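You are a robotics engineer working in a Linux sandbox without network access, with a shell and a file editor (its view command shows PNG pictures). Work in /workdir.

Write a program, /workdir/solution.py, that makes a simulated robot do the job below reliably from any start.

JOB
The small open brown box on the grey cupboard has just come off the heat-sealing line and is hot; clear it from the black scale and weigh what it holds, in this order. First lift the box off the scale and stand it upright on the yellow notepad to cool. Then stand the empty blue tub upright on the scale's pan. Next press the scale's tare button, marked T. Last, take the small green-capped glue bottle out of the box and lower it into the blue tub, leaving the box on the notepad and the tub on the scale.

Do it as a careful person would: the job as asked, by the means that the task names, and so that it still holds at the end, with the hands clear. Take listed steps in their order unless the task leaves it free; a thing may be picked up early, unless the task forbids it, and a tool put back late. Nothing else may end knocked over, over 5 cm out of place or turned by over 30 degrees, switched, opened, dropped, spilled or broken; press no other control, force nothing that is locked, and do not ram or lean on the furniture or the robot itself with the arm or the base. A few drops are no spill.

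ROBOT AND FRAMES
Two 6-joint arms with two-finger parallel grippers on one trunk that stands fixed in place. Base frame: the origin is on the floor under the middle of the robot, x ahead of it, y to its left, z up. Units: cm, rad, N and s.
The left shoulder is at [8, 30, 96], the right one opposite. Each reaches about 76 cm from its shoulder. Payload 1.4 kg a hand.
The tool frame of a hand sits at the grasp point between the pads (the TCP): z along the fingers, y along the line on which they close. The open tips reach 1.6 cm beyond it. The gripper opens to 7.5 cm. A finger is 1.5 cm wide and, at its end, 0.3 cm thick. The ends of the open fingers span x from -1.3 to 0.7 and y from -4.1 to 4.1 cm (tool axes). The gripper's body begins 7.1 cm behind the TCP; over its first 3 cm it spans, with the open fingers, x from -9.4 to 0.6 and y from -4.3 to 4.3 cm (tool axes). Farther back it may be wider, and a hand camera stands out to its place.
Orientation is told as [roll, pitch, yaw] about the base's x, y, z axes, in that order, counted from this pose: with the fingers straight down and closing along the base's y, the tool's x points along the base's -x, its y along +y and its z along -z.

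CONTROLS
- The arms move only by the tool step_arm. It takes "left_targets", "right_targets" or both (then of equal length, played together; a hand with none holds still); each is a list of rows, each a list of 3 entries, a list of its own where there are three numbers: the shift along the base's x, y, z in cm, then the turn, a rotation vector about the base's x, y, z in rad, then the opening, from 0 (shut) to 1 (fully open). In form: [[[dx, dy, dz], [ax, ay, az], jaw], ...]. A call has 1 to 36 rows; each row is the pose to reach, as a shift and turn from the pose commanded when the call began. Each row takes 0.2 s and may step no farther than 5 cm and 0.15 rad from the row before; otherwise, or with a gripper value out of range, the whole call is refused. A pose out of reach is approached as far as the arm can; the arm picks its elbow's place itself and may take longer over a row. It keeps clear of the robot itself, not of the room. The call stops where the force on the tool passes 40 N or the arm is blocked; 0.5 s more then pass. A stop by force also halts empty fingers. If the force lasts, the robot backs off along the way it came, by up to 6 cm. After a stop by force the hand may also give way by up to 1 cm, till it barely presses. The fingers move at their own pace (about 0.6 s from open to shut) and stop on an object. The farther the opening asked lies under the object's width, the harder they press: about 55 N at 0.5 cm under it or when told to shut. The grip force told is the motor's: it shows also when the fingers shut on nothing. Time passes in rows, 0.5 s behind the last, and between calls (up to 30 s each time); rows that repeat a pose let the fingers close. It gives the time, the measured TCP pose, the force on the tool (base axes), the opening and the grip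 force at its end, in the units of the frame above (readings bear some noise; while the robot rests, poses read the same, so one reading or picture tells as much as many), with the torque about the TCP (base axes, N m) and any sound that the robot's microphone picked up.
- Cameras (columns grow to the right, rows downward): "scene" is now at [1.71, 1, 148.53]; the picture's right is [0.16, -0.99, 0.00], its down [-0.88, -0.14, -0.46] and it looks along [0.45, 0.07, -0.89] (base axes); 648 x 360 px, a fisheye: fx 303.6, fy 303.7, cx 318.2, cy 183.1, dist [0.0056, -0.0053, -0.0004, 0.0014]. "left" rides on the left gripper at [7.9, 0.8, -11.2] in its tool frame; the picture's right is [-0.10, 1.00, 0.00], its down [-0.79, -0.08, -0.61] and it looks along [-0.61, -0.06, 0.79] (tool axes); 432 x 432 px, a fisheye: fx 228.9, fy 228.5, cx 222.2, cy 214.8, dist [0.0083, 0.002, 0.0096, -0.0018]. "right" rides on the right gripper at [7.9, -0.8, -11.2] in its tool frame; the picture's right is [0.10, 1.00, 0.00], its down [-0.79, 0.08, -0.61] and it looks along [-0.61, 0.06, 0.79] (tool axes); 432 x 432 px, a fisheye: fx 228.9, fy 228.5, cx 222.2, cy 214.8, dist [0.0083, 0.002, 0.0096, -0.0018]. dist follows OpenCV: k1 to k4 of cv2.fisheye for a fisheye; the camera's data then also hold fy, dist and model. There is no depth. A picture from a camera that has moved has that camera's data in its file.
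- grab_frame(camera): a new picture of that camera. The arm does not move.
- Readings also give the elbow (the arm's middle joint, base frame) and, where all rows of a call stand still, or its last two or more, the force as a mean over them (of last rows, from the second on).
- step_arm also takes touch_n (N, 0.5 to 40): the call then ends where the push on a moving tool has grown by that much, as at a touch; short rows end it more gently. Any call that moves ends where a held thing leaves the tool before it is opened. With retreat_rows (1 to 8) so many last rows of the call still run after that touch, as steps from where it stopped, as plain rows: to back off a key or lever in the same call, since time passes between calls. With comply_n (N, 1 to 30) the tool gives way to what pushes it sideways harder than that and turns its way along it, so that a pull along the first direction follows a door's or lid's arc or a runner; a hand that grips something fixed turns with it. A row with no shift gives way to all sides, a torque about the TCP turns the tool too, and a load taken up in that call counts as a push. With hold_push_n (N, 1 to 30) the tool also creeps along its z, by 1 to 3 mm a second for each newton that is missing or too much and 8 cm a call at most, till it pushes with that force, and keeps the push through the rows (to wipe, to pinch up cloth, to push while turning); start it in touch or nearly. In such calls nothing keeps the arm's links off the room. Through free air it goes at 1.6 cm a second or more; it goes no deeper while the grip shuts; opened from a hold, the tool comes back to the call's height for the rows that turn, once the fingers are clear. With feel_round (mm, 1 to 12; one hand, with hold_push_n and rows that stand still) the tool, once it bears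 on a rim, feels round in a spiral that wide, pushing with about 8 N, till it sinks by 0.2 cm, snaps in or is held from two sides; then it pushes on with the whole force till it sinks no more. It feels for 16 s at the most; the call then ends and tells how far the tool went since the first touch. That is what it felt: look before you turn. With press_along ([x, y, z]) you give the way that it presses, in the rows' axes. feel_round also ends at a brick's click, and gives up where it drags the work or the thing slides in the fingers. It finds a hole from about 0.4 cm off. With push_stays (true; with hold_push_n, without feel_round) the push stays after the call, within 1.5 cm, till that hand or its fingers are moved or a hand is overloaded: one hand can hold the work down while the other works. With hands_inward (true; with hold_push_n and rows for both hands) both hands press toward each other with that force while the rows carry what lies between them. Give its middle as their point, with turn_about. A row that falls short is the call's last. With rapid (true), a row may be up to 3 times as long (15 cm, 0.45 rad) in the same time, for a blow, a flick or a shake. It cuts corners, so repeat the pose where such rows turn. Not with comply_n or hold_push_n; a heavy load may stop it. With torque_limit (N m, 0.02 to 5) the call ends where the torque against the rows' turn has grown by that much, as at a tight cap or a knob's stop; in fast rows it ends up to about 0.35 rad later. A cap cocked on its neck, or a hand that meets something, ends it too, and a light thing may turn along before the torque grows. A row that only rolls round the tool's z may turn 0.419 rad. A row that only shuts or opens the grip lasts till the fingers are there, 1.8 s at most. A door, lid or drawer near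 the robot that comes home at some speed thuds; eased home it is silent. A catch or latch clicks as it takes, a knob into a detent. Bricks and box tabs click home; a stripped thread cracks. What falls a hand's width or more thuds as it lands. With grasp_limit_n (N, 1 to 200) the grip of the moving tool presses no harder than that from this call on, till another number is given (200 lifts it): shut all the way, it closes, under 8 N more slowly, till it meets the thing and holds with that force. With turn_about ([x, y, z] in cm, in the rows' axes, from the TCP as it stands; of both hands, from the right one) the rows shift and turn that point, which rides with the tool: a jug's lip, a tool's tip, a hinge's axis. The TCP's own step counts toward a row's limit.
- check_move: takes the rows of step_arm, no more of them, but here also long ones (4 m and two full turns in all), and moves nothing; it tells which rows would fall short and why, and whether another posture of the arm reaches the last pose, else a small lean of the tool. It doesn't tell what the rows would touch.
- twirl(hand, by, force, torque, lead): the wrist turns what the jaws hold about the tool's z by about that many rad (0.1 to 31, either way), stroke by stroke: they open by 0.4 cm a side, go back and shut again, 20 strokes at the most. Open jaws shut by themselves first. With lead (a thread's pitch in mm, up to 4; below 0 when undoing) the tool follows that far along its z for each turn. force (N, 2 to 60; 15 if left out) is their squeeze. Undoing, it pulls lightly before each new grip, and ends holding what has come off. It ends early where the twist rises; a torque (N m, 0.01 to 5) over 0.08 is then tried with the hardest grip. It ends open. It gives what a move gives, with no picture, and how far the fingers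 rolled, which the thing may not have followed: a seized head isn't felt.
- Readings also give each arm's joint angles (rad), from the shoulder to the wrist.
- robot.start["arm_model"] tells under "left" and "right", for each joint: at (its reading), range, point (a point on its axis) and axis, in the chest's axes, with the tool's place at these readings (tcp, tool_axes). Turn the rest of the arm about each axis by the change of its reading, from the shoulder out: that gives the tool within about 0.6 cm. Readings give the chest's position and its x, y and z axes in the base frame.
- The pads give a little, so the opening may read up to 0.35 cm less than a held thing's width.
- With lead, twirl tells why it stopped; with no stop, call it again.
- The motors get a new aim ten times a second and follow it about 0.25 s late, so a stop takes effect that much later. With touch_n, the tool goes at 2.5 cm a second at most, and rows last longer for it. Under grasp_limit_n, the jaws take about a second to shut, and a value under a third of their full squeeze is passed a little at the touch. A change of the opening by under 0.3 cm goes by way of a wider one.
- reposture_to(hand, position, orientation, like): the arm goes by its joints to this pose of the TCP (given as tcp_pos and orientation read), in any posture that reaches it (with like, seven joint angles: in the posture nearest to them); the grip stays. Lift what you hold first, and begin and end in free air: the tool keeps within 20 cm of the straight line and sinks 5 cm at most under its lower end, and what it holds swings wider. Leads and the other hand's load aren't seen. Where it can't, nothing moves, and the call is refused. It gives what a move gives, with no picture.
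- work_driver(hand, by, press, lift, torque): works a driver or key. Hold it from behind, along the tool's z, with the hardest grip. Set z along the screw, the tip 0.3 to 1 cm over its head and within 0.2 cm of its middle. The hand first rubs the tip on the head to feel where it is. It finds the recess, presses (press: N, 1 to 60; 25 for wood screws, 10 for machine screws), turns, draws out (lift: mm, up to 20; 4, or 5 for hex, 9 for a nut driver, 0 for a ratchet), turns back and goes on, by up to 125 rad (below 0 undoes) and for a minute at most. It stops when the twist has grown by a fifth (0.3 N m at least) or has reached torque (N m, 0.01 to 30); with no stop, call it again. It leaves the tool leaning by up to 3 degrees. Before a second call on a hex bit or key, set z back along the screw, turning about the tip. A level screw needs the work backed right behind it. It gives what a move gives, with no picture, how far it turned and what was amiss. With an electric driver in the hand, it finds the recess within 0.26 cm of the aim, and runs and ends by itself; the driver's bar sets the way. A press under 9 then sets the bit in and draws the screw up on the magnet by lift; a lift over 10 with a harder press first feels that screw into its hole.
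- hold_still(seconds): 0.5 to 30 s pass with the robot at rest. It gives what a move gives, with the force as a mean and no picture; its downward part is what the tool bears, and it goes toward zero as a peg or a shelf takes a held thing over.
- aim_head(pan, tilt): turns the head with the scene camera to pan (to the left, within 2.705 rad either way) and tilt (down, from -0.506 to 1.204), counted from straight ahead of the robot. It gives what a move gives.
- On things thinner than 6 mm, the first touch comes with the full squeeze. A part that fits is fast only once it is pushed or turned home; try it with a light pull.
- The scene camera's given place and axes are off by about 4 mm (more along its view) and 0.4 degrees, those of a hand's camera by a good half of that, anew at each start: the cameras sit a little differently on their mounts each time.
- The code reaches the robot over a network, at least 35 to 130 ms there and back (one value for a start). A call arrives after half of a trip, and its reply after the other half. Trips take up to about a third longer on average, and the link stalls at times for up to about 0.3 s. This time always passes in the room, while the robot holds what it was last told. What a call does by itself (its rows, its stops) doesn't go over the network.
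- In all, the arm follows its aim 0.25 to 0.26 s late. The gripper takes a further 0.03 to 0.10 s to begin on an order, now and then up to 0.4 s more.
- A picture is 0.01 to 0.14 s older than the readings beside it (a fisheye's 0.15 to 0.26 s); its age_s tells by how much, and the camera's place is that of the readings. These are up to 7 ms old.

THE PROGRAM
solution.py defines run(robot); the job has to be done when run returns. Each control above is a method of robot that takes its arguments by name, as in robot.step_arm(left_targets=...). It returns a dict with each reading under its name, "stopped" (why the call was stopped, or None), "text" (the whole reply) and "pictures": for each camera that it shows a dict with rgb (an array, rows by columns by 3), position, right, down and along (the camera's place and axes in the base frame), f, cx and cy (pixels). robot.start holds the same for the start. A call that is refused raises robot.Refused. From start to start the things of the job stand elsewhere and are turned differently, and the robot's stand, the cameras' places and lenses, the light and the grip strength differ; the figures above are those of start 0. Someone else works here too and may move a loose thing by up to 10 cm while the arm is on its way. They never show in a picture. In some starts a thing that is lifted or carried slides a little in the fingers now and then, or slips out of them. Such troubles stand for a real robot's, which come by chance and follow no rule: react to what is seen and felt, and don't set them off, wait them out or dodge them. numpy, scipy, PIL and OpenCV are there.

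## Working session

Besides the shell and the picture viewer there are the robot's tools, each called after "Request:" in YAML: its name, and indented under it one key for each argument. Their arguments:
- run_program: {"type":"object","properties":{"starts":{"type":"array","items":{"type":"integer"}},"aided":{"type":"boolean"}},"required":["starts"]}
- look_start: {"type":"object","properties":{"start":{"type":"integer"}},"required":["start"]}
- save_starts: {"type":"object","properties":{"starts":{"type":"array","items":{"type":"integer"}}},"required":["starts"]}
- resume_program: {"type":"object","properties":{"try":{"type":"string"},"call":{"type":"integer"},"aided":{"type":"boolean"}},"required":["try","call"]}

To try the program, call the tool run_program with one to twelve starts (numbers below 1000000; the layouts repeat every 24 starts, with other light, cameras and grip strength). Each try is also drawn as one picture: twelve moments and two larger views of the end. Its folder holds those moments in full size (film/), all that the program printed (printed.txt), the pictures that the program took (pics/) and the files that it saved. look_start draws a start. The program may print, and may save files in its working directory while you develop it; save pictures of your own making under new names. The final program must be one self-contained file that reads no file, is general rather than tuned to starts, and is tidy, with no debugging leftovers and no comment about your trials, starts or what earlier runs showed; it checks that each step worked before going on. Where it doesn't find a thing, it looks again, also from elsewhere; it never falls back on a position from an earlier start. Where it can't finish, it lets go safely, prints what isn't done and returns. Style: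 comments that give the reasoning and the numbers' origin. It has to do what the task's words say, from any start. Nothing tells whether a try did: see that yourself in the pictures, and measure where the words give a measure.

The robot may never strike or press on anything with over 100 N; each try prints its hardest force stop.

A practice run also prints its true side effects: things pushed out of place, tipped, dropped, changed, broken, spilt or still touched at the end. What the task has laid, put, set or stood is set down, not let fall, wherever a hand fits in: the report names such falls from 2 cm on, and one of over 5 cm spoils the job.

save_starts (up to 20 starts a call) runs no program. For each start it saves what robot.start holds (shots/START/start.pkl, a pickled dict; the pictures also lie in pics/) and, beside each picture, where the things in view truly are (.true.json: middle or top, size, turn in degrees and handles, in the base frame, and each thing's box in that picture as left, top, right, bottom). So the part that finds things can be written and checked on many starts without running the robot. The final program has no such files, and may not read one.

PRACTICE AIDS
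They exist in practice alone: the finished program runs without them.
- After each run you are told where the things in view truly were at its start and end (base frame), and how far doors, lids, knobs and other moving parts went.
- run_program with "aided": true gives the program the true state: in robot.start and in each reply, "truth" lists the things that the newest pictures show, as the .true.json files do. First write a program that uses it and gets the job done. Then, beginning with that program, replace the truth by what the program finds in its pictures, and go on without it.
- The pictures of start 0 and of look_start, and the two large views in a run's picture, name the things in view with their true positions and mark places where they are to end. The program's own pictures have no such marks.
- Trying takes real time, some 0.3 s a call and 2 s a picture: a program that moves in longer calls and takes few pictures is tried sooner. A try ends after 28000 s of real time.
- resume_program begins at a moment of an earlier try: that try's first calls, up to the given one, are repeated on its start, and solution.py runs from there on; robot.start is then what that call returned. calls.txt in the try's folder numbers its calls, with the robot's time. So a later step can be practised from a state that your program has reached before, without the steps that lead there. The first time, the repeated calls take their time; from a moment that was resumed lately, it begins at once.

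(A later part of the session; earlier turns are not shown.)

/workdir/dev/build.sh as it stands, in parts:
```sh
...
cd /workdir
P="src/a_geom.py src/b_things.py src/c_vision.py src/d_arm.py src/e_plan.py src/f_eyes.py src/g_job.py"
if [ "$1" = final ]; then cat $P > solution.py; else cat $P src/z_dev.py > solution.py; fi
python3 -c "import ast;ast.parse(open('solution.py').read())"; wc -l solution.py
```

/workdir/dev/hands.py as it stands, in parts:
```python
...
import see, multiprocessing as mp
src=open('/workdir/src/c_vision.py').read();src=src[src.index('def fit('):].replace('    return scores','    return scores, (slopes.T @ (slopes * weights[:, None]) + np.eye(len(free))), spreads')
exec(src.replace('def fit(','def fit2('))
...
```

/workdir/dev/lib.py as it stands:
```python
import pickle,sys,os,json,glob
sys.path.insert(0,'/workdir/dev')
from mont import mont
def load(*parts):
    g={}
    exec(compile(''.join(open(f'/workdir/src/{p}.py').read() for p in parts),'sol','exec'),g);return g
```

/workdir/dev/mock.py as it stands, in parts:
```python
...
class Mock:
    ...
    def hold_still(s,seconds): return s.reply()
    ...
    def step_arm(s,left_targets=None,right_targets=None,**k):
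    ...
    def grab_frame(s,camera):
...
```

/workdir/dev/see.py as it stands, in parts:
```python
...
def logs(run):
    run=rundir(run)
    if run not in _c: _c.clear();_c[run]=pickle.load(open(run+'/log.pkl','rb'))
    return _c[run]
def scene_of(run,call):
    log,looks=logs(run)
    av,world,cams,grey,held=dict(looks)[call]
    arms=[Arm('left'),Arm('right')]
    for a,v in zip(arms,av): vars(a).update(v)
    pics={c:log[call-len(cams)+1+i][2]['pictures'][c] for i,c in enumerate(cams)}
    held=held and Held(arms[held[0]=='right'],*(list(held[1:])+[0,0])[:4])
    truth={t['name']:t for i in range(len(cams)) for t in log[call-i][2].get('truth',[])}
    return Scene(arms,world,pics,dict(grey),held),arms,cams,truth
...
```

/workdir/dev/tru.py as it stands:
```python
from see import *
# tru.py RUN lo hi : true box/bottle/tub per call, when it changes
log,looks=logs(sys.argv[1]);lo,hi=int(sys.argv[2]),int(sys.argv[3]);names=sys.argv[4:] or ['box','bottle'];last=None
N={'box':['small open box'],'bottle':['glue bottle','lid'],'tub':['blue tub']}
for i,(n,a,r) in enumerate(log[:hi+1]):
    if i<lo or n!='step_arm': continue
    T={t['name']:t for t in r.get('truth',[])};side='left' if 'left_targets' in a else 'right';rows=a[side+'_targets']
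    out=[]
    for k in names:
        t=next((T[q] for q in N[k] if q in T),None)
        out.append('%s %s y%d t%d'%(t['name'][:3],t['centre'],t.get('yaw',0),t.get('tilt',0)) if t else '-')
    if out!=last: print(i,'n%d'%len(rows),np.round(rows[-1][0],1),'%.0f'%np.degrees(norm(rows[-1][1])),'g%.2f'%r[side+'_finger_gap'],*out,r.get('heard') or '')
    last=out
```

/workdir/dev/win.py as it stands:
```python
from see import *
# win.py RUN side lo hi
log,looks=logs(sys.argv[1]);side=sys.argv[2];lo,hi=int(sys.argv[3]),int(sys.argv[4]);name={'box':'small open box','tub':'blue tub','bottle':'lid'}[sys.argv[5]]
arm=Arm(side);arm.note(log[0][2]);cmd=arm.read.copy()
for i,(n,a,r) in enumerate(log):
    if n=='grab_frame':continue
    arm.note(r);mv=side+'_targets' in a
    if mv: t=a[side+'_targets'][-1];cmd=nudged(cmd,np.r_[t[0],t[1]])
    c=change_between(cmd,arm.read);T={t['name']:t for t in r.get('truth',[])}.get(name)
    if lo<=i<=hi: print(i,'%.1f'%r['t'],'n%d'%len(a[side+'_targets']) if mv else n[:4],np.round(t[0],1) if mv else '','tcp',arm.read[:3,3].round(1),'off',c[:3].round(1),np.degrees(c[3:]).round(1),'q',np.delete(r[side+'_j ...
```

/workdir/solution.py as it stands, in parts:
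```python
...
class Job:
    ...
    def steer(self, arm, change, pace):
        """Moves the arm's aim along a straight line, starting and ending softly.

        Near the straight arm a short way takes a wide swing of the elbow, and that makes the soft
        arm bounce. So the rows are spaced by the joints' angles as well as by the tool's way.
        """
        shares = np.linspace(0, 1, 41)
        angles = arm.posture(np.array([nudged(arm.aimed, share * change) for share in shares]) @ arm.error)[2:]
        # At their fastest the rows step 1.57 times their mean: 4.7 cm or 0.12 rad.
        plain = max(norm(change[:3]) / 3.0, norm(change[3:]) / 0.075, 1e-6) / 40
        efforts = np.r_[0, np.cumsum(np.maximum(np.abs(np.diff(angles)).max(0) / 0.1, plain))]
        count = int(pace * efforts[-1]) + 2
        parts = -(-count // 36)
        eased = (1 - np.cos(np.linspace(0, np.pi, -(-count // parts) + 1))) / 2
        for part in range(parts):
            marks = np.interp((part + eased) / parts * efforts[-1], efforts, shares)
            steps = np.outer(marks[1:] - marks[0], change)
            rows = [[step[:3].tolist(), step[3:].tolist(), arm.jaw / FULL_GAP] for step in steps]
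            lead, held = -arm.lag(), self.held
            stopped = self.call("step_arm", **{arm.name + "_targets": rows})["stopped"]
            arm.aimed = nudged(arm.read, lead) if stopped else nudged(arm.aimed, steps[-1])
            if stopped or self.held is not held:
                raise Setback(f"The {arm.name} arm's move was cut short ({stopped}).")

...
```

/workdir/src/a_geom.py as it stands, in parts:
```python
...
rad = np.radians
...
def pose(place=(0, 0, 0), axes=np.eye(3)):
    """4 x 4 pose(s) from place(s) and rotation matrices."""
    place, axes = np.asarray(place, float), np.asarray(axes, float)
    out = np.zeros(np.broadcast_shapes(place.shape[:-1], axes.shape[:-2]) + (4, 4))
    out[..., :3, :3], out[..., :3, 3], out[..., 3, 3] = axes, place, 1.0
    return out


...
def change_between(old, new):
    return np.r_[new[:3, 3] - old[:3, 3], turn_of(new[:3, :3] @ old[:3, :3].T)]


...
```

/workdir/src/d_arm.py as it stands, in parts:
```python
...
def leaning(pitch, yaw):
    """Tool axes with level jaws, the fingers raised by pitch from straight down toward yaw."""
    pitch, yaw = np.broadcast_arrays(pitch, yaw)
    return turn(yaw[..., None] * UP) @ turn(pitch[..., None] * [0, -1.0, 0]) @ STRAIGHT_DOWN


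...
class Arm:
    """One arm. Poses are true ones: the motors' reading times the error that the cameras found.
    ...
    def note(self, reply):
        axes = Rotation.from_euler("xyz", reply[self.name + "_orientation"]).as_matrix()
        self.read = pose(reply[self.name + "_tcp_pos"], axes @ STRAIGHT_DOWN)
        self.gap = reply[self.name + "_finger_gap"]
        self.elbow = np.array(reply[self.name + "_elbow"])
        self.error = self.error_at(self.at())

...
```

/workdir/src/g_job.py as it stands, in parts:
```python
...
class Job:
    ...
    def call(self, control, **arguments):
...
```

View /workdir/runs/014_start215/film.png

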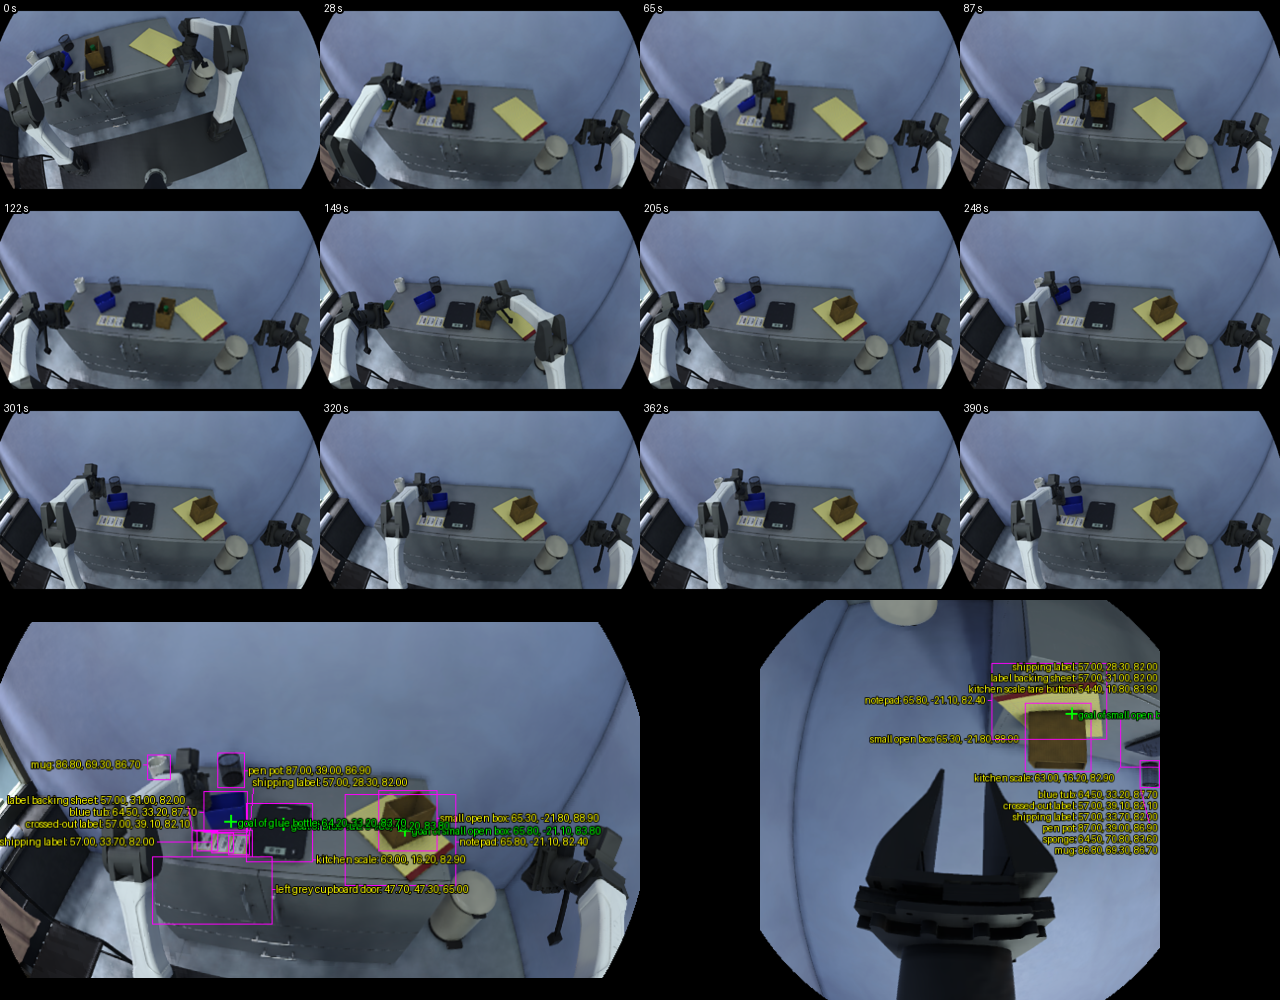

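```bash
cd /workdir/dev; export OMP_NUM_THREADS=1; grep -v "lower\|press" ../runs/014_start215/trace.txt | cut -c1-230 | sed -n '/^#77/,/^#140/p'; python3 win.py 215 right 100 138 box | cut -c1-200; python3 tru.py 215 100 140 bottle | cut -c1-120 | grep -v -- "- $";  python3 win.py 215 left 176 190 tub | cut -c1-200
```

```text
#77 - box[54:96](-0.1 -0.1 -0.0)
#82 r dh0.3/0.8 box[45:100,141:97](-0.2 -0.0 -0.0) lag[ 0.1 -0.2  0.3] off[-11.59   5.37   8.67]/88
PLAN box right > [ 65.4 -21.   82.8] gap 2.9 pitch 52 yaw 79 grip [-6.4  0.5 10.4] span 47.0/42.7 price 8.4
#87 r dh0.3/0.4 box[36:100,169:99](-0.1 -0.0 -0.0) lag[-0.1 -0.4  0.2] off[-2.77 -0.14  5.66]/1
#92 r dh0.1/0.1 box[33:100,177:97](-0.1 -0.0 -0.0) lag[ 0.1 -0.1 -0.1] off[-1.92 -0.02  3.57]/1
#99 r dh0.1/0.2 box[26:100,215:91](-0.1 0.0 0.0) lag[ 0.  -0.1  0.7] off[-0.04  0.02 -0.25]/1
#105 r dh0.1/0.2 box[27:96,219:99](-0.0 -0.0 0.1) lag[-0.2 -0.1 -0. ] off[ 0.06 -0.08 -0.53]/0 HELD z84.17 lean0.4 gap0.18 slid0.1/0
#112 r dh1.2/0.8 box[19:100,217:88](0.2 -0.1 -0.0 tilt1) lag[-0.3  0.  -1.5] off[ 0.09 -0.03 -0.47]/1 HELD z84.48 lean0.6 gap0.18 slid0.1/1
#117 r dh0.1/0.3 box[19:100,217:98](0.3 -0.0 -0.2 tilt1) lag[-0.3  0.2 -0.4] off[ 0.12  0.01 -0.49]/2 HELD z85.07 lean0.6 gap0.18 slid0.1/0
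#139 - box[47:100](-0.3 0.4 -0.0) bot![14:0]
#144 l dh0.4/0.4 box[47:100,0:0](-0.3 0.4 -0.0) bot![14:0,0:0] lag[-0.1  0.1  0.3] off[31.2  43.71  4.1 ]/14
PLAN tub left > [65.1 17.2 83.8] gap 3.8 pitch 48 yaw 39 grip [-6.   0.5  6.8] span 46.3/44.6 price 8.0
#148 l dh0.3/0.2 tub[19:100,140:97](-0.3 0.1 0.0) bot![14:0,0:0] lag[-0.1 -0.2  0.3] off[-11.16  -0.77   5.83]/0
Setback: The tub is not where it was.
#154 - tub[51:100](-0.2 0.0 -0.0) bot![14:0]
#158 l dh0.3/0.3 tub[24:100,125:100](-0.3 0.0 0.0) bot![14:0,0:0] lag[-0.   0.1  0.5] off[-7.66  0.97  9.97]/2
PLAN tub left > [65.1 17.2 83.8] gap 3.8 pitch 60 yaw 40 grip [-6.1  0.5  7.8] span 49.1/40.2 price 10.1
#162 l dh0.2/0.3 tub[22:100,200:96](-0.3 0.1 0.0) bot![14:0,0:0] lag[-0.1  0.   0.6] off[-2.91 -0.48  4.72]/1
#168 l dh0.4/0.4 tub[22:100,210:96](-0.3 0.1 0.0) bot![14:0,0:0] lag[ 0.1 -0.2  0.2] off[-1.81 -0.64  2.9 ]/0
#179 l dh0.1/0.4 tub[23:100,136:96](-0.3 0.1 -0.0) bot![14:0,0:0] lag[-0.  -0.  -0.4] off[0.09 0.07 0.15]/1
#185 l dh0.0/0.0 tub[24:95,186:98](-0.2 0.1 0.1 tilt1) bot![14:0,0:0] lag[-0.5 -0.2 -0.8] off[0.05 0.19 1.28]/2 HELD z82.93 lean0.3 gap0.23 slid1.3/2
   call 189 stopped: stopped in row 14 (left hand): the held thing left the tool; the commanded pose is now the measured one
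The tub has slipped out of the fingers.
Setback: The left arm's move was cut short (stopped in row 14 (left hand): the held thing left the tool; the commanded pose is now the measured one).
#195 - tub[55:98](-0.1 0.0 -0.0) bot![14:0]
#200 l dh0.4/0.5 tub[47:97,151:100](-0.1 0.0 0.0) bot![14:0,0:0] lag[-0.5  0.6 -1.9] off[-8.1   0.62  8.4 ]/17
PLAN tub left > [65.1 17.2 83.8] gap 3.8 pitch 48 yaw 9 grip [-6.   0.5  6.8] span 47.4/44.9 price 7.9
#204 l dh0.1/0.2 tub[38:97,196:96](-0.1 0.1 0.0) bot![14:0,0:0] lag[-0.5  0.7 -1.9] off[-2.78 -0.13  5.98]/3
#209 l dh0.2/0.3 tub[35:97,204:93](-0.1 0.1 0.0) bot![14:0,0:0] lag[-0.5  0.6 -2. ] off[-1.79 -0.34  3.81]/4
#216 l dh0.1/0.1 tub[32:96,176:94](-0.1 0.1 -0.0) bot![14:0,0:0] lag[-0.3  0.3 -1.7] off[-0.05 -0.15 -0.03]/3
#222 l dh0.2/0.0 tub[37:100,167:98](-0.1 0.0 0.1 tilt4) bot![14:0,0:0] lag[-0.8  0.5 -2.7] off[-0.23  0.21 -0.05]/3 HELD z83.93 lean4.2 gap0.25 slid0.3/1
Setback: The left hand is held up.
#229 l dh0.2/0.1 tub[35:100,166:98](-0.0 0.0 -0.0 tilt8) bot![14:0,0:0] lag[-0.9  0.4 -3.1] off[-0.23  0.23 -0.03]/3 HELD z84.13 lean8.4 gap0.25 slid0.0/0
Setback: The left hand is held up.
#236 l dh0.0/0.1 tub[36:100,166:98](0.0 0.1 0.0 tilt6) bot![14:0,0:0] lag[-1.   0.4 -3.1] off[-0.24  0.24  0.01]/3 HELD z84.06 lean6.1 gap0.25 slid0.1/0
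Setback: The left hand is held up.
#243 l dh0.0/0.1 tub[34:100,166:98](0.0 0.1 -0.1 tilt8) bot![14:0,0:0] lag[-0.9  0.3 -3.1] off[-0.25  0.21 -0.  ]/3 HELD z84.77 lean7.8 gap0.25 slid0.0/0
Setback: The left hand is held up.
#249 l dh0.1/0.1 tub[37:100,167:97](0.0 0.1 -0.1 tilt6) bot![14:0,0:0] lag[-1.   0.3 -3.5] off[-0.25  0.24 -0.01]/3 HELD z84.22 lean6.1 gap0.25 slid0.0/0
Setback: The left hand is held up.
real 933 s, own 67 s
100 152.7 n7 [0 0 0] tcp [54.7  3.4 93.4] off [ 0.1 -0.1  0.5] [ 0.3 -0.2  0. ] q [ 0.46  0.79  1.13  0.46  0.9  -0.64] ([61.2, 0.7, 88.1], 0) 
101 154.7 n7 [0. 0. 2.] tcp [54.5  3.3 94.7] off [-0.2 -0.2 -0.2] [-0.3  0.7  0.1] q [ 0.46  0.78  1.08  0.53  0.9  -0.64] ([61.0, 0.6, 89.3], 1) 
102 156.3 n5 [0.2 0.1 0.7] tcp [54.7  3.4 95.6] off [-0.2 -0.1 -0. ] [-0.2  0.5  0. ] q [ 0.46  0.79  1.03  0.56  0.9  -0.64] ([61.2, 0.7, 90.2], 0) 
103 157.4 hold  tcp [54.7  3.4 95.6] off [-0.2 -0.1 -0. ] [-0.2  0.5  0. ] q [ 0.46  0.79  1.03  0.56  0.9  -0.64] ([61.2, 0.7, 90.2], 0) 
106 159.2 n3 [0. 0. 0.] tcp [54.7  3.4 95.6] off [-0.2 -0.2 -0. ] [0.2 0.5 0. ] q [ 0.46  0.79  1.03  0.56  0.9  -0.64] ([61.2, 0.7, 90.2], 0) 
107 161.0 n6 [0.1 0.1 3. ] tcp [54.8  3.5 98.6] off [-0.1 -0.2 -0.1] [0.2 0.5 0. ] q [ 0.46  0.81  0.89  0.69  0.9  -0.64] ([61.3, 0.9, 93.1], 1) 
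108 168.8 n36 [  7.  -18.2  -0.8] tcp [ 61.6 -14.3  96.5] off [-0.4  0.2 -1.3] [-0.4  1.8  0.7] q [ 0.22  0.57  1.41  0.22  1.35 -0.16] ([64.6, -20.4, 90.6], 1) 
109 169.8 n2 [ 0.1 -0.4  0.2] tcp [ 61.8 -14.9  96.5] off [-0.3  0.  -1.5] [-0.3  1.8  0. ] q [ 0.21  0.57  1.41  0.22  1.34 -0.16] ([64.7, -21.0, 90.6], 1) 
110 170.9 hold  tcp [ 61.8 -14.9  96.5] off [-0.3  0.  -1.5] [-0.3  1.8  0. ] q [ 0.21  0.57  1.41  0.22  1.34 -0.16] ([64.7, -21.0, 90.6], 1) 
113 172.7 n3 [ 0.2 -0.6  0. ] tcp [ 61.9 -15.5  96.6] off [-0.4  0.1 -1.4] [-0.1  1.9 -0.2] q [ 0.2   0.57  1.41  0.22  1.34 -0.16] ([64.8, -21.5, 90.7], 1) 
114 174.0 n4 [ 0.1 -0.2 -0.5] tcp [ 62.  -15.6  97.1] off [-0.4  0.2 -0.4] [0.4 0.7 0. ] q [ 0.2   0.57  1.39  0.24  1.34 -0.16] ([64.9, -21.7, 91.4], 1) 
115 175.2 hold  tcp [ 62.1 -15.6  97.1] off [-0.3  0.2 -0.4] [0.4 0.7 0. ] q [ 0.2   0.57  1.39  0.24  1.34 -0.16] ([64.9, -21.7, 91.4], 1) 
118 177.1 n3 [-0.  -0.1 -0.4] tcp [ 62.  -15.7  97. ] off [-0.4  0.2 -0.1] [0.5 0.6 0.3] q [ 0.2   0.57  1.39  0.26  1.34 -0.17] ([64.8, -21.7, 91.3], 1) 
119 178.3 n3 [ 0.  -0.  -0.4] tcp [ 62.  -15.7  96.6] off [-0.4  0.2 -0.1] [0.4 0.9 0.1] q [ 0.2   0.57  1.39  0.25  1.34 -0.17] ([64.8, -21.8, 90.9], 2) 
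120 179.6 n3 [ 0.  -0.  -0.4] tcp [ 62.2 -15.6  96.5] off [-0.3  0.2  0.3] [0.5 0.6 0.2] q [ 0.2   0.58  1.39  0.24  1.34 -0.17] ([65.0, -21.7, 90.9], 2) 
121 180.7 n3 [-0.1 -0.  -0.4] tcp [ 62.2 -15.7  96.2] off [-0.3  0.2  0.4] [0.4 0.6 0.1] q [ 0.2   0.58  1.4   0.23  1.34 -0.17] ([65.0, -21.8, 90.5], 1) 
122 181.9 n3 [-0.1  0.  -0.4] tcp [ 62.  -15.7  95.6] off [-0.3  0.1  0.1] [0.4 0.7 0.1] q [ 0.2   0.58  1.42  0.21  1.34 -0.17] ([64.8, -21.8, 89.9], 2) 
123 183.1 n3 [-0.   0.  -0.4] tcp [ 62.  -15.7  95.4] off [-0.3  0.1  0.3] [0.4 0.6 0.2] q [ 0.2   0.58  1.43  0.2   1.34 -0.17] ([64.8, -21.8, 89.7], 2) 
124 184.3 n3 [-0.   0.  -0.4] tcp [ 62.1 -15.7  95. ] off [-0.2  0.1  0.4] [0.5 0.4 0.2] q [ 0.2   0.59  1.44  0.18  1.34 -0.17] ([64.9, -21.8, 89.4], 1) 
125 185.5 n3 [-0.   0.  -0.4] tcp [ 62.1 -15.7  94.7] off [-0.2  0.1  0.4] [0.4 0.5 0.2] q [ 0.2   0.59  1.45  0.17  1.34 -0.17] ([64.9, -21.8, 89.0], 1) 
126 186.7 n3 [-0.   0.  -0.4] tcp [ 62.2 -15.7  94.6] off [-0.1  0.1  0.7] [ 0.4 -0.1  0. ] q [ 0.2   0.59  1.46  0.15  1.35 -0.17] ([65.1, -21.8, 88.9], 1) 
127 187.9 n3 [-0.  -0.  -0.4] tcp [ 62.4 -15.6  94.6] off [0.1 0.2 1.1] [ 0.6 -0.6  0.2] q [ 0.2   0.59  1.46  0.13  1.35 -0.17] ([65.3, -21.8, 88.9], 0) 
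128 189.2 n3 [-0.  -0.  -0.4] tcp [ 62.4 -15.7  94.5] off [0.1 0.2 1.4] [ 0.7 -0.9  0.2] q [ 0.2   0.59  1.47  0.12  1.35 -0.17] ([65.4, -21.8, 88.9], 0) 
129 190.4 n3 [0.  0.  0.7] tcp [ 62.4 -15.7  94.6] off [0.1 0.2 0.8] [ 0.7 -0.9  0.2] q [ 0.2   0.59  1.47  0.13  1.35 -0.17] ([65.4, -21.8, 88.9], 0) 
130 192.4 n7 [0 0 0] tcp [ 62.4 -15.8  94.5] off [0.1 0.1 0.7] [ 0.3 -0.8  0.1] q [ 0.2   0.59  1.47  0.13  1.35 -0.18] ([65.4, -21.8, 88.9], 0) 
131 193.6 n3 [-0.5 -0.3  1. ] tcp [ 62.1 -15.9  94.4] off [ 0.3  0.2 -0.4] [-0.  -0.  -0.1] q [ 0.2   0.58  1.49  0.12  1.35 -0.18] ([65.3, -21.8, 89.0], 1) 
132 195.0 n4 [-0.6 -0.4  2.1] tcp [ 61.2 -16.4  95.9] off [ 0.   0.1 -1. ] [-0.2  1.  -0.4] q [ 0.19  0.54  1.48  0.18  1.35 -0.18] ([65.3, -21.8, 88.9], 0) 
133 196.3 n4 [-0.2 -0.1  1.7] tcp [ 61.  -16.6  97.3] off [-0.1  0.  -1.2] [-0.2  1.2 -0.3] q [ 0.19  0.52  1.46  0.24  1.35 -0.18] ([65.3, -21.8, 88.9], 0) 
134 197.5 n3 [-0.4 -0.2  1.3] tcp [ 60.6 -16.8  98.6] off [-0.1  0.1 -1.2] [-0.2  1.1 -0.3] q [ 0.19  0.49  1.44  0.28  1.35 -0.18] ([65.3, -21.8, 88.9], 0) 
135 198.8 n3 [-0.5 -0.3  1. ] tcp [ 60.2 -17.   99.5] off [-0.   0.1 -1.2] [-0.1  1.2 -0.3] q [ 0.18  0.47  1.43  0.3   1.34 -0.18] ([65.3, -21.8, 88.9], 0) 
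136 199.8 n2 [0.  0.  1.5] tcp [ 60.2 -17.  101.8] off [ 0.   0.1 -0.4] [-0.  0. -0.] q [ 0.18  0.47  1.35  0.39  1.34 -0.18] ([65.3, -21.8, 88.9], 0) 
137 203.5 n15 [-26.8 -27.2   3.7] tcp [ 33.6 -44.4 106. ] off [ 0.2 -0.1 -0. ] [-0.   0.2 -0.2] q [-0.68 -0.44  2.08  0.64  1.09 -0.43] ([65.3, -21.8, 88.9], 0) 
138 204.6 hold  tcp [ 33.6 -44.4 106. ] off [ 0.2 -0.1 -0. ] [ 0.   0.2 -0.2] q [-0.68 -0.44  2.08  0.64  1.09 -0.43] ([65.3, -21.8, 88.9], 0) 
176 259.0 n3 [ 0.1 -0.   0.3] tcp [70.6 50.6 90.3] off [-0.  -0.1 -0.3] [-0.1  0.2  0.2] q [-0.23  1.08  0.82  0.26  1.99  0.4 ] ([74.3, 45.7, 86.4], 0) 
177 260.1 hold  tcp [70.6 50.6 90.3] off [-0.  -0.  -0.4] [-0.1  0.2  0.2] q [-0.23  1.08  0.82  0.26  1.99  0.4 ] ([74.3, 45.7, 86.4], 0) 
180 264.3 n9 [0 0 0] tcp [70.6 50.6 90.1] off [-0.1 -0.1 -0.5] [-0.3  0.3 -0.1] q [-0.23  1.08  0.82  0.26  1.99  0.4 ] ([74.4, 45.6, 86.5], 1) 
181 266.7 n9 [0. 0. 2.] tcp [70.3 50.5 91.6] off [-0.3 -0.2 -1. ] [-0.2  1.4 -0. ] q [-0.23  1.08  0.74  0.35  1.98  0.4 ] ([74.1, 45.4, 86.5], 0) 
182 268.7 n7 [0.3 0.1 0.5] tcp [70.5 50.6 92.3] off [-0.5 -0.2 -0.8] [-0.2  1.6  0. ] q [-0.23  1.09  0.68  0.4   1.98  0.4 ] ([74.2, 45.4, 87.2], 1) 
183 269.7 hold  tcp [70.5 50.6 92.3] off [-0.5 -0.2 -0.8] [-0.2  1.6  0. ] q [-0.23  1.09  0.68  0.4   1.98  0.4 ] ([74.2, 45.5, 87.2], 1) 
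186 274.2 n6 [0. 0. 0.] tcp [70.5 50.6 92.6] off [-0.4 -0.1 -0.6] [ 0.1  1.4 -0. ] q [-0.23  1.12  0.62  0.45  1.98  0.4 ] ([74.2, 45.5, 87.4], 1) 
187 276.9 n10 [-0.  -0.   2.8] tcp [70.6 50.6 95.2] off [-0.4 -0.1 -0.8] [ 0.1  1.4 -0. ] q [-0.23  1.17  0.42  0.6   1.98  0.4 ] ([74.2, 45.5, 90.0], 1) 
188 281.6 n21 [-1.6 -8.6  0.9] tcp [68.8 42.4 94.6] off [-0.5  0.3 -2.2] [-0.3  3.2  0.4] q [-0.14  0.86  1.01  0.33  1.87  0.32] ([71.0, 36.8, 89.5], 3) 
189 284.9 n21 [ -3.6 -19.    2. ] tcp [67.  30.3 97.4] off [ 1.3  7.2 -1.5] [ 0.1  0.7 11.3] q [0.02 0.65 1.28 0.21 1.74 0.24] ([69.3, 31.4, 86.4], 0) stopped in row 14 (left hand): the held thing lef
190 285.9 n2 [-0.5  0.3  0. ] tcp [66.7 30.6 96.8] off [ 1.5  7.3 -2.1] [ 0.2  1.4 11.6] q [0.02 0.65 1.29 0.2  1.73 0.24] ([69.3, 31.4, 86.4], 0) 
```

```bash
cd /workdir/dev; export OMP_NUM_THREADS=1; cat > pics.py <<'E'
from see import *
# pics.py START call... : the hand (or with s, the head) picture of these looks
log,looks=logs(sys.argv[1]);ims=[]
for c in sys.argv[2:]:
    i=int(c.rstrip('s'));r=log[i][2]
    if c.endswith('s') and 'scene' not in r['pictures']: r=log[i-1][2]
    k,p=list(r['pictures'].items())[0];im=(255*(p['rgb'][:,:,::-1]/255)**.7).astype(np.uint8)
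    im=cv2.resize(im[110:260,200:416],(432,300),interpolation=cv2.INTER_CUBIC) if k=='scene' else im[:300][::-1,::-1].copy()
    cv2.putText(im,c,(5,20),0,.6,(0,255,255),2);ims.append(im)
while len(ims)%3: ims.append(0*ims[0])
cv2.imwrite('z.png',np.vstack([np.hstack(ims[i:i+3]) for i in range(0,len(ims),3)]))
E
python3 pics.py 215 87 99 105 112 117 139s; python3 tru.py 215 44 100 box bottle | cut -c1-120
```

```text
45 n7 [0 0 0] 0 g0.24 sma [64.8, 16.2, 89.9] y0 t0 glu [64.8, 16.2, 89.4] y0 t0 
46 n7 [ 0. -0.  2.] 0 g0.24 sma [64.5, 16.3, 90.7] y0 t1 glu [64.5, 16.3, 90.2] y0 t1 
47 n6 [ 0.3 -0.   1.1] 0 g0.24 sma [64.8, 16.3, 92.3] y0 t1 glu [64.8, 16.3, 91.8] y0 t1 
51 n4 [-0.  0.  0.] 1 g0.24 sma [64.8, 16.3, 92.0] y0 t1 lid [64.9, 16.3, 96.1] y0 t1 
52 n4 [ 0.  -0.   1.8] 0 g0.24 sma [64.9, 16.3, 93.4] y0 t1 lid [64.9, 16.3, 97.5] y0 t1 
53 n17 [ -3.4 -15.   -0.5] 11 g0.24 sma [61.0, 1.4, 93.7] y-11 t0 lid [61.0, 1.4, 97.8] y-11 t0 
54 n5 [-0.1 -0.3 -3.3] 0 g0.24 sma [60.9, 1.1, 90.9] y-11 t0 lid [60.9, 1.1, 94.9] y-11 t0 
58 n6 [ 0.  -0.1 -1.6] 0 g0.24 sma [61.0, 1.0, 89.3] y-11 t0 glu [61.0, 1.0, 88.8] y-11 t0 
62 n3 [ 0.  -0.  -0.4] 0 g0.24 sma [60.9, 0.9, 88.8] y-11 t0 glu [60.9, 0.9, 88.3] y-11 t0 
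63 n3 [ 0.1  0.  -0.4] 0 g0.24 sma [60.9, 0.8, 88.5] y-11 t0 glu [60.9, 0.9, 88.0] y-11 t0 
64 n3 [ 0.   0.  -0.4] 0 g0.24 sma [61.0, 0.8, 88.1] y-11 t0 glu [61.0, 0.8, 87.6] y-11 t0 
65 n3 [ 0.   0.  -0.4] 0 g0.24 sma [61.2, 0.7, 88.2] y-11 t1 glu [61.2, 0.7, 87.7] y-11 t1 
66 n3 [-0.   0.  -0.4] 0 g0.24 sma [61.3, 0.7, 88.2] y-11 t1 glu [61.3, 0.7, 87.7] y-11 t1 
67 n3 [0.  0.  0.7] 0 g0.24 sma [61.3, 0.6, 88.2] y-11 t1 glu [61.3, 0.7, 87.7] y-11 t1 
68 n7 [0 0 0] 0 g2.94 sma [61.3, 0.6, 88.1] y-11 t0 glu [61.3, 0.6, 87.6] y-11 t0 
88 n3 [-0.   0.4 -0.8] 0 g2.88 sma [61.3, 0.6, 88.1] y-11 t0 lid [61.3, 0.6, 92.1] y-11 t0 
100 n7 [0 0 0] 0 g0.18 sma [61.2, 0.7, 88.1] y-11 t0 - 
```

View /workdir/dev/z.png

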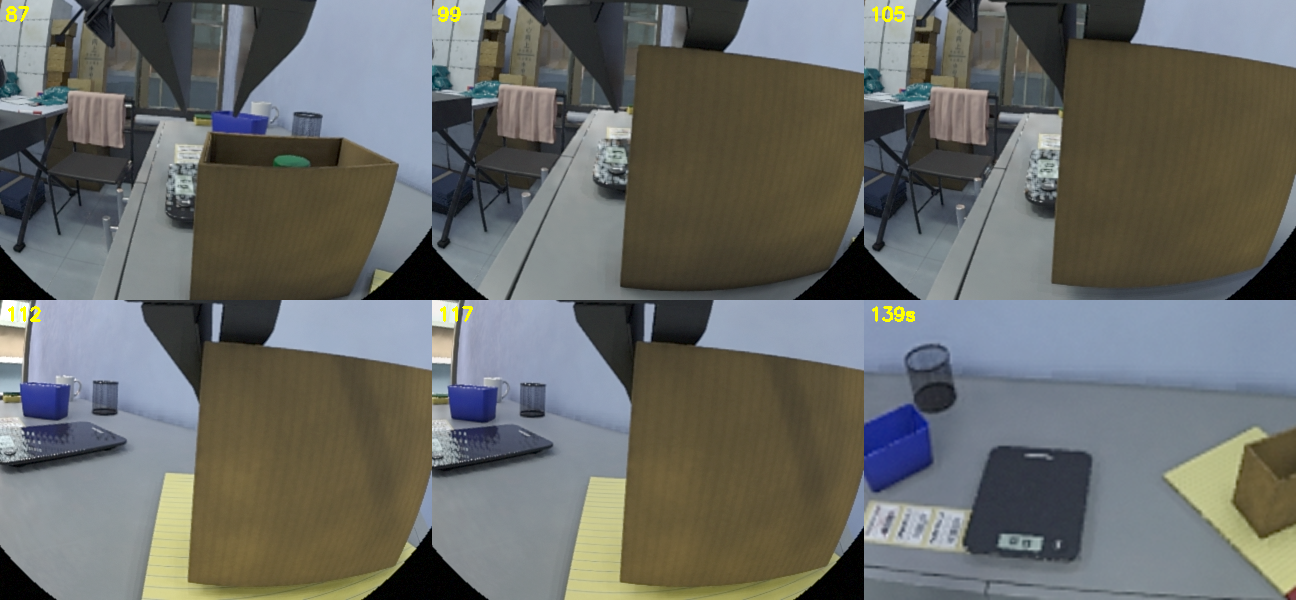

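```bash
cd /workdir/dev; export OMP_NUM_THREADS=1; sed -i 's/im\[110:260,200:416\]/im[cy-50:cy+50,cx-72:cx+72]/; s/^for c in sys.argv\[2:\]:/cx,cy=[int(v) for v in os.environ.get("AT","308,185").split(",")]\nfor c in sys.argv[2:]:/' pics.py; AT=390,180 python3 pics.py 215 77s 99s 105s 112s 117s 139s
```

```text
(no output)
```

View /workdir/dev/z.png

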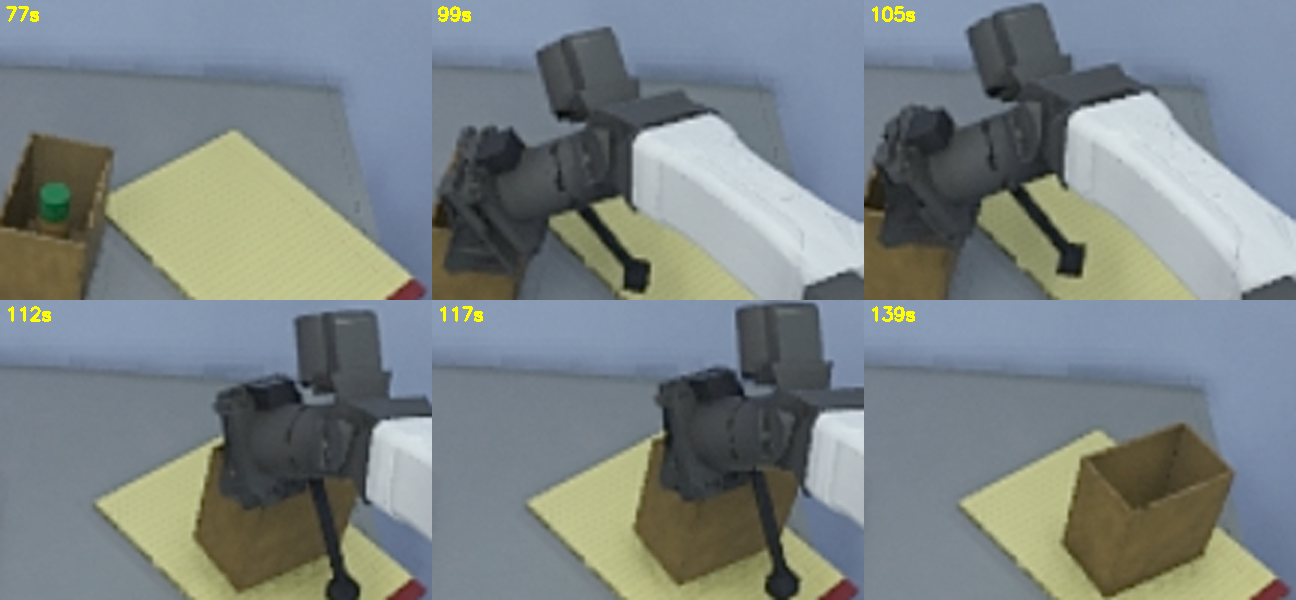

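```bash
cd /workdir; head -c 600 runs/014_start215/calls.txt; sed -n 95,104p runs/014_start215/calls.txt | cut -c1-150; python3 - <<'E'
import pickle
log,_=pickle.load(open('runs/014_start215/log.pkl','rb'))
calls=[(i,n,a) for i,(n,a,r) in enumerate(log) if 100<=i<=137 and n=='step_arm']
src=open('src/a_geom.py').read()+open('src/b_things.py').read()+open('src/c_vision.py').read()+open('src/d_arm.py').read()
src+='''
CALLS=%r
def run(robot):
    a=Arm('left');a.note(robot.hold_still(seconds=0.5))
    c=change_between(a.read,pose([54,17,117],leaning(rad(45),rad(-55))))
    n=20
    robot.step_arm(left_targets=[[(c[:3]*(k+1)/n).tolist(),(c[3:]*(k+1)/n).tolist(),1.0] for k in range(n)])
    def tell(i,r):
        print(i,[(t['name'][:5],t['centre'],t.get('tilt',0)) for t in r.get('truth',[]) if t['name'] in ('lid','glue bottle','small open box')])
    tell('first',robot.grab_frame(camera='left'))
    for i,n,a in CALLS:
        robot.step_arm(**a)
        tell(i,robot.grab_frame(camera='left'))
'''%calls
open('solution.py','w').write(src)
E
```

```text
1 1.3 s aim_head
2 2.9 s step_arm
3 6.1 s step_arm
4 7.7 s step_arm
5 10.9 s step_arm
6 12.0 s hold_still
7 12.1 s grab_frame
8 14.5 s grab_frame
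9 16.8 s step_arm
10 17.9 s hold_still
11 18.0 s grab_frame
12 18.1 s grab_frame
13 27.8 s step_arm
14 30.2 s step_arm
15 30.3 s grab_frame
16 34.6 s step_arm
17 35.7 s hold_still
18 35.7 s grab_frame
19 35.8 s grab_frame
20 44.6 s step_arm
21 48.8 s step_arm
22 53.2 s step_arm
23 56.8 s step_arm
24 57.9 s hold_still
25 58.0 s grab_frame
26 58.0 s grab_frame
27 65.1 s step_arm
28 66.3 s step_arm
29 67.4 s hold_still
30 67.5 s grab_frame
31 67.6 s gra95 146.9 s step_arm
96 148.1 s step_arm
97 149.2 s hold_still
98 149.2 s grab_frame
99 149.3 s grab_frame
100 152.7 s step_arm
101 154.7 s step_arm
102 156.3 s step_arm
103 157.4 s hold_still
104 157.4 s grab_frame
```

Request:
resume_program:
  try: "014_start215"
  call: 99
  aided: true

```text
start 215: the program ran to its end; ended at 206 s after 61 calls; force stops 0; side effects: none; picture: runs/015_start215/film.png
truly, at the start (base frame, cm): small open box middle [64.8, 16.3, 89.9], turned 0.0 degrees; notepad middle [65.8, -21.1, 82.4], turned 129.0 degrees; blue tub middle [68.3, 40.2, 86.4], turned 134.0 degrees; kitchen scale pan top [64.8, 16.3, 83.8], turned -90.0 degrees; kitchen scale tare button middle [54.4, 10.8, 83.9], slid to -0.0 (shut 0.0, open 0.2); glue bottle middle [64.8, 16.3, 89.4], turned 0.0 degrees; blue tray top [68.3, 40.2, 82.4], turned 134.0 degrees; label backing sheet middle [57.0, 31.0, 82.0], turned 0.0 degrees; shipping label middle [57.0, 28.3, 82.0], turned 0.0 degrees; shipping label middle [57.0, 33.7, 82.0], turned 0.0 degrees; shipping label middle [57.0, 22.9, 82.0], turned 0.0 degrees; crossed-out label middle [57.0, 39.1, 82.1], turned 0.0 degrees; kitchen scale middle [63.0, 16.3, 82.9], turned -90.0 degrees; lid middle [64.8, 16.3, 94.0], turned 0.0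 degrees; left grey cupboard door middle [47.7, 47.3, 65.0], turned to 0.0 degrees (shut 0.0, open 108.0); right grey cupboard door middle [47.7, -7.3, 65.0], turned to 0.0 degrees (shut 0.0, open 108.0)
truly, at the end (base frame, cm): small open box middle [65.2, -21.8, 88.9], turned -60.0 degrees; notepad middle [65.8, -21.1, 82.4], turned 129.0 degrees; blue tub middle [68.3, 40.2, 86.4], turned 134.0 degrees; kitchen scale pan top [64.8, 16.3, 83.8], turned -90.0 degrees; kitchen scale tare button middle [54.4, 10.8, 83.9], slid to -0.0 (shut 0.0, open 0.2); blue tray top [68.3, 40.2, 82.4], turned 134.0 degrees; shipping label middle [57.0, 22.9, 82.0], turned 0.0 degrees; shipping label middle [57.0, 28.3, 82.0], turned 0.0 degrees; kitchen scale middle [63.0, 16.3, 82.9], turned -90.0 degrees; label backing sheet middle [57.0, 31.0, 82.0], turned 0.0 degrees; shipping label middle [57.0, 33.7, 82.0], turned 0.0 degrees; crossed-out label middle [57.0, 39.1, 82.1], turned 0.0 degrees
truly, parts that move: kitchen scale tare button slides from 0 (shut) to 2 (open) mm: -0 at the start, -0 to -0 on the way, -0 at the end; left grey cupboard door turns from 0 (shut) to 108 (open) degrees: 0 at the start, 0 to 0 on the way, 0 at the end; right grey cupboard door turns from 0 (shut) to 108 (open) degrees: 0 at the start, 0 to 0 on the way, 0 at the end
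0.8], 1), ('glue ', [64.8, -20.8, 86.6], 90), ('lid', [64.3, -16.3, 86.6], 90)]
113 [('small', [64.7, -21.5, 90.8], 1), ('glue ', [64.9, -21.4, 86.6], 90), ('lid', [64.5, -16.9, 86.6], 90)]
114 [('small', [64.7, -21.8, 91.2], 2), ('glue ', [64.9, -21.7, 87.0], 90), ('lid', [64.5, -17.2, 87.0], 90)]
118 [('small', [64.7, -21.8, 91.3], 2), ('glue ', [64.8, -21.8, 87.1], 90), ('lid', [64.4, -17.2, 87.0], 90)]
119 [('small', [64.8, -21.9, 91.2], 2), ('glue ', [64.9, -21.8, 87.0], 90), ('lid', [64.5, -17.3, 87.0], 90)]
120 [('small', [64.9, -21.8, 91.0], 2), ('glue ', [65.1, -21.8, 86.8], 90), ('lid', [64.6, -17.2, 86.8], 90)]
121 [('small', [64.9, -21.8, 90.7], 2), ('glue ', [65.1, -21.8, 86.5], 90), ('lid', [64.6, -17.2, 86.4], 90)]
122 [('small', [64.8, -21.9, 90.1], 2), ('glue ', [64.9, -21.8, 85.9], 90), ('lid', [64.5, -17.3, 85.9], 90)]
123 [('small', [64.8, -21.9, 89.9], 2), ('glue ', [65.0, -21.8, 85.7], 90), ('lid', [64.6, -17.3, 85.7], 90)]
124 [('small', [64.8, -21.9, 89.4], 2), ('glue ', [65.0, -21.8, 85.2], 90), ('lid', [64.6, -17.3, 85.2], 90)]
125 [('small', [64.8, -21.9, 89.0], 2), ('glue ', [65.0, -21.8, 84.8], 90), ('lid', [64.5, -17.3, 84.8], 90)]
126 [('small', [65.0, -21.9, 89.0], 1), ('glue ', [65.2, -21.8, 84.8], 91), ('lid', [64.8, -17.3, 84.7], 91)]
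127 [('small', [65.2, -21.8, 89.0], 1), ('glue ', [65.5, -21.7, 84.8], 90), ('lid', [65.0, -17.2, 84.7], 90)]
128 [('small', [65.3, -21.8, 88.9], 0), ('glue ', [65.6, -21.7, 84.7], 90), ('lid', [65.2, -17.2, 84.7], 90)]
129 [('small', [65.4, -21.8, 88.9], 0), ('glue ', [65.7, -21.7, 84.7], 90), ('lid', [65.2, -17.2, 84.7], 90)]
130 [('small', [65.4, -21.8, 88.9], 0), ('glue ', [65.6, -21.7, 84.7], 90), ('lid', [65.2, -17.2, 84.7], 90)]
131 [('small', [65.2, -21.9, 89.0], 1), ('glue ', [65.6, -21.7, 84.8], 89), ('lid', [65.1, -17.2, 84.8], 89)]
132 [('small', [65.2, -21.8, 88.9], 0), ('glue ', [65.4, -21.7, 84.7], 90), ('lid', [64.8, -17.2, 84.7], 90)]
133 [('small', [65.2, -21.8, 88.9], 0), ('glue ', [65.4, -21.7, 84.7], 90), ('lid', [64.8, -17.2, 84.7], 90)]
134 [('small', [65.2, -21.8, 88.9], 0), ('glue ', [65.4, -21.7, 84.7], 90), ('lid', [64.8, -17.2, 84.7], 90)]
135 [('small', [65.2, -21.8, 88.9], 0), ('glue ', [65.4, -21.7, 84.7], 90), ('lid', [64.8, -17.2, 84.7], 90)]
136 [('small', [65.2, -21.8, 88.9], 0), ('glue ', [65.4, -21.7, 84.7], 90), ('lid', [64.8, -17.2, 84.7], 90)]
137 [('small', [65.2, -21.8, 88.9], 0), ('glue ', [65.4, -21.7, 84.7], 90), ('lid', [64.8, -17.2, 84.7], 90)]
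```

```bash
cd /workdir; head -9 runs/015_start215/printed.txt; ls runs/015_start215/film runs/015_start215/pics | head -60; python3 - <<'E'
import pickle,numpy as np
log,_=pickle.load(open('runs/014_start215/log.pkl','rb'))
r=np.array([x[0]+x[1] for x in log[108][1]['right_targets']]);print(np.diff(r,axis=0).round(3)[::3])
E
```

```text
first [('small', [61.3, 0.6, 88.1], 0), ('glue ', [61.3, 0.6, 87.6], 0), ('lid', [61.3, 0.6, 92.1], 0)]
100 [('small', [61.2, 0.6, 88.1], 0), ('glue ', [61.2, 0.7, 87.6], 0), ('lid', [61.2, 0.7, 92.2], 0)]
101 [('small', [60.9, 0.5, 89.4], 1), ('glue ', [60.9, 0.5, 88.9], 1), ('lid', [61.0, 0.6, 93.4], 1)]
102 [('small', [61.2, 0.6, 90.4], 0), ('glue ', [61.2, 0.7, 89.9], 0), ('lid', [61.3, 0.7, 94.4], 0)]
106 [('small', [61.2, 0.6, 90.4], 0), ('glue ', [61.2, 0.7, 89.9], 0), ('lid', [61.3, 0.7, 94.4], 0)]
107 [('small', [61.4, 0.7, 93.3], 0), ('glue ', [61.1, 0.5, 89.0], 90), ('lid', [57.3, 3.1, 89.0], 90)]
108 [('small', [64.5, -20.4, 90.7], 1), ('glue ', [64.7, -20.3, 86.5], 90), ('lid', [64.2, -15.8, 86.5], 90)]
109 [('small', [64.6, -20.9, 90.8], 1), ('glue ', [64.8, -20.8, 86.6], 90), ('lid', [64.3, -16.3, 86.6], 90)]
113 [('small', [64.7, -21.5, 90.8], 1), ('glue ', [64.9, -21.4, 86.6], 90), ('lid', [64.5, -16.9, 86.6], 90)]
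runs/015_start215/film:
00_0s.png
01_12s.png
02_35s.png
03_53s.png
04_76s.png
05_87s.png
06_106s.png
07_118s.png
08_144s.png
09_163s.png
10_194s.png
11_206s.png

runs/015_start215/pics:
120_right.json
120_right.png
124_left.json
124_left.png
126_left.json
126_left.png
128_left.json
128_left.png
130_left.json
130_left.png
132_left.json
132_left.png
135_left.json
135_left.png
138_left.json
138_left.png
140_left.json
140_left.png
142_left.json
142_left.png
144_left.json
144_left.png
146_left.json
146_left.png
148_left.json
148_left.png
150_left.json
150_left.png
152_left.json
152_left.png
155_left.json
155_left.png
157_left.json
157_left.png
159_left.json
159_left.png
161_left.json
161_left.png
163_left.json
163_left.png
165_left.json
165_left.png
167_left.json
167_left.png
169_left.json
[[ 0.034 -0.088 -0.004  0.     0.    -0.004]
 [ 0.106 -0.276 -0.013  0.001  0.    -0.013]
 [ 0.187 -0.488 -0.023  0.001  0.    -0.023]
 [ 0.244 -0.636 -0.029  0.002  0.001 -0.03 ]
 [ 0.284 -0.741 -0.034  0.002  0.001 -0.035]
 [ 0.305 -0.795 -0.037  0.002  0.001 -0.038]
 [ 0.305 -0.795 -0.037  0.002  0.001 -0.038]
 [ 0.284 -0.741 -0.034  0.002  0.001 -0.035]
 [ 0.244 -0.636 -0.029  0.002  0.001 -0.03 ]
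 [ 0.187 -0.488 -0.023  0.001  0.    -0.023]
 [ 0.118 -0.307 -0.014  0.001  0.    -0.014]
 [ 0.04  -0.105 -0.005  0.     0.    -0.005]]
```

```bash
cd /workdir; sed -n 106,114p runs/015_start215/calls.txt; python3 - <<'E'
import pickle,numpy as np
log,_=pickle.load(open('runs/014_start215/log.pkl','rb'))
for i in (106,107): print(np.array([x[0]+x[1]+[x[2]] for x in log[i][1]['right_targets']]).round(4)); print({k:v for k,v in log[i][2].items() if k.startswith('right') or k in('heard','t')})
print([k for k in log[105][2]], [k for k in log[107][2]])
E
cat > solution.py <<'E'
import numpy as np
def run(robot):
    def tell(i,r):
        print(i,r.get('t'),r.get('right_tcp_pos'),r.get('right_orientation'),[(t['name'][:3],t['centre'],t.get('tilt',0)) for t in r.get('truth',[]) if t['name'] in ('lid','small open box')],r.get('heard') or '')
    for i in range(6):
        tell(i,robot.step_arm(right_targets=[[[0,0,.5],[0,0,0],0]]))
        for k in range(3): tell(' ',robot.grab_frame(camera='left'))
E
```

```text
106 160.1 s grab_frame
107 161.7 s step_arm
108 161.8 s grab_frame
109 162.9 s step_arm
110 163.0 s grab_frame
111 164.8 s step_arm
112 164.9 s grab_frame
113 172.7 s step_arm
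114 172.8 s grab_frame
[[ 0.0026  0.0004  0.0003 -0.002   0.0001 -0.0001  0.    ]
 [ 0.0078  0.0011  0.0008 -0.006   0.0003 -0.0003  0.    ]
 [ 0.0104  0.0015  0.001  -0.008   0.0004 -0.0003  0.    ]]
{'t': 159.2, 'right_tcp_pos': [54.74, 3.41, 95.57], 'right_orientation': [-0.078, -0.957, 1.415], 'right_contact_force': [-7.4, -3.6, -2.4], 'right_wrist_torque': [0.07, -0.04, -0.01], 'right_finger_gap': 0.18, 'right_finger_force': 55.0, 'right_joint angles': [0.461, 0.792, 0.0, 1.033, 0.564, 0.902, -0.642], 'right_elbow': [24.46, -20.8, 114.49], "right joints allow a turn about the tool's z of": [2.793, -1.396]}
[[ 0.0059  0.0063  0.2349  0.     -0.     -0.      0.    ]
 [ 0.0215  0.0227  0.851   0.     -0.     -0.      0.    ]
 [ 0.0414  0.0436  1.6362  0.     -0.     -0.      0.    ]
 [ 0.0597  0.0629  2.3615  0.     -0.     -0.      0.    ]
 [ 0.0722  0.0761  2.8573  0.     -0.     -0.      0.    ]
 [ 0.0766  0.0808  3.0319  0.     -0.     -0.      0.    ]]
{'t': 161.0, 'right_tcp_pos': [54.84, 3.51, 98.57], 'right_orientation': [-0.078, -0.957, 1.415], 'right_contact_force': [-8.2, -3.2, -2.1], 'right_wrist_torque': [0.05, -0.01, 0.03], 'right_finger_gap': 0.18, 'right_finger_force': 56.0, 'right_joint angles': [0.463, 0.808, 0.0, 0.888, 0.693, 0.904, -0.641], 'right_elbow': [24.9, -20.47, 114.25], "right joints allow a turn about the tool's z of": [2.793, -1.396]}
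['stopped', 'taken', 'truth', 'pictures'] ['stopped', 't', 'left_tcp_pos', 'left_orientation', 'left_contact_force', 'left_wrist_torque', 'left_finger_gap', 'left_finger_force', 'left_joint angles', 'left_elbow', 'right_tcp_pos', 'right_orientation', 'right_contact_force', 'right_wrist_torque', 'right_finger_gap', 'right_finger_force', 'right_joint angles', 'right_elbow', "right joints allow a turn about the tool's z of", 'chest position', 'chest axes', 'head pan, tilt', 'truth', 'pictures']
```

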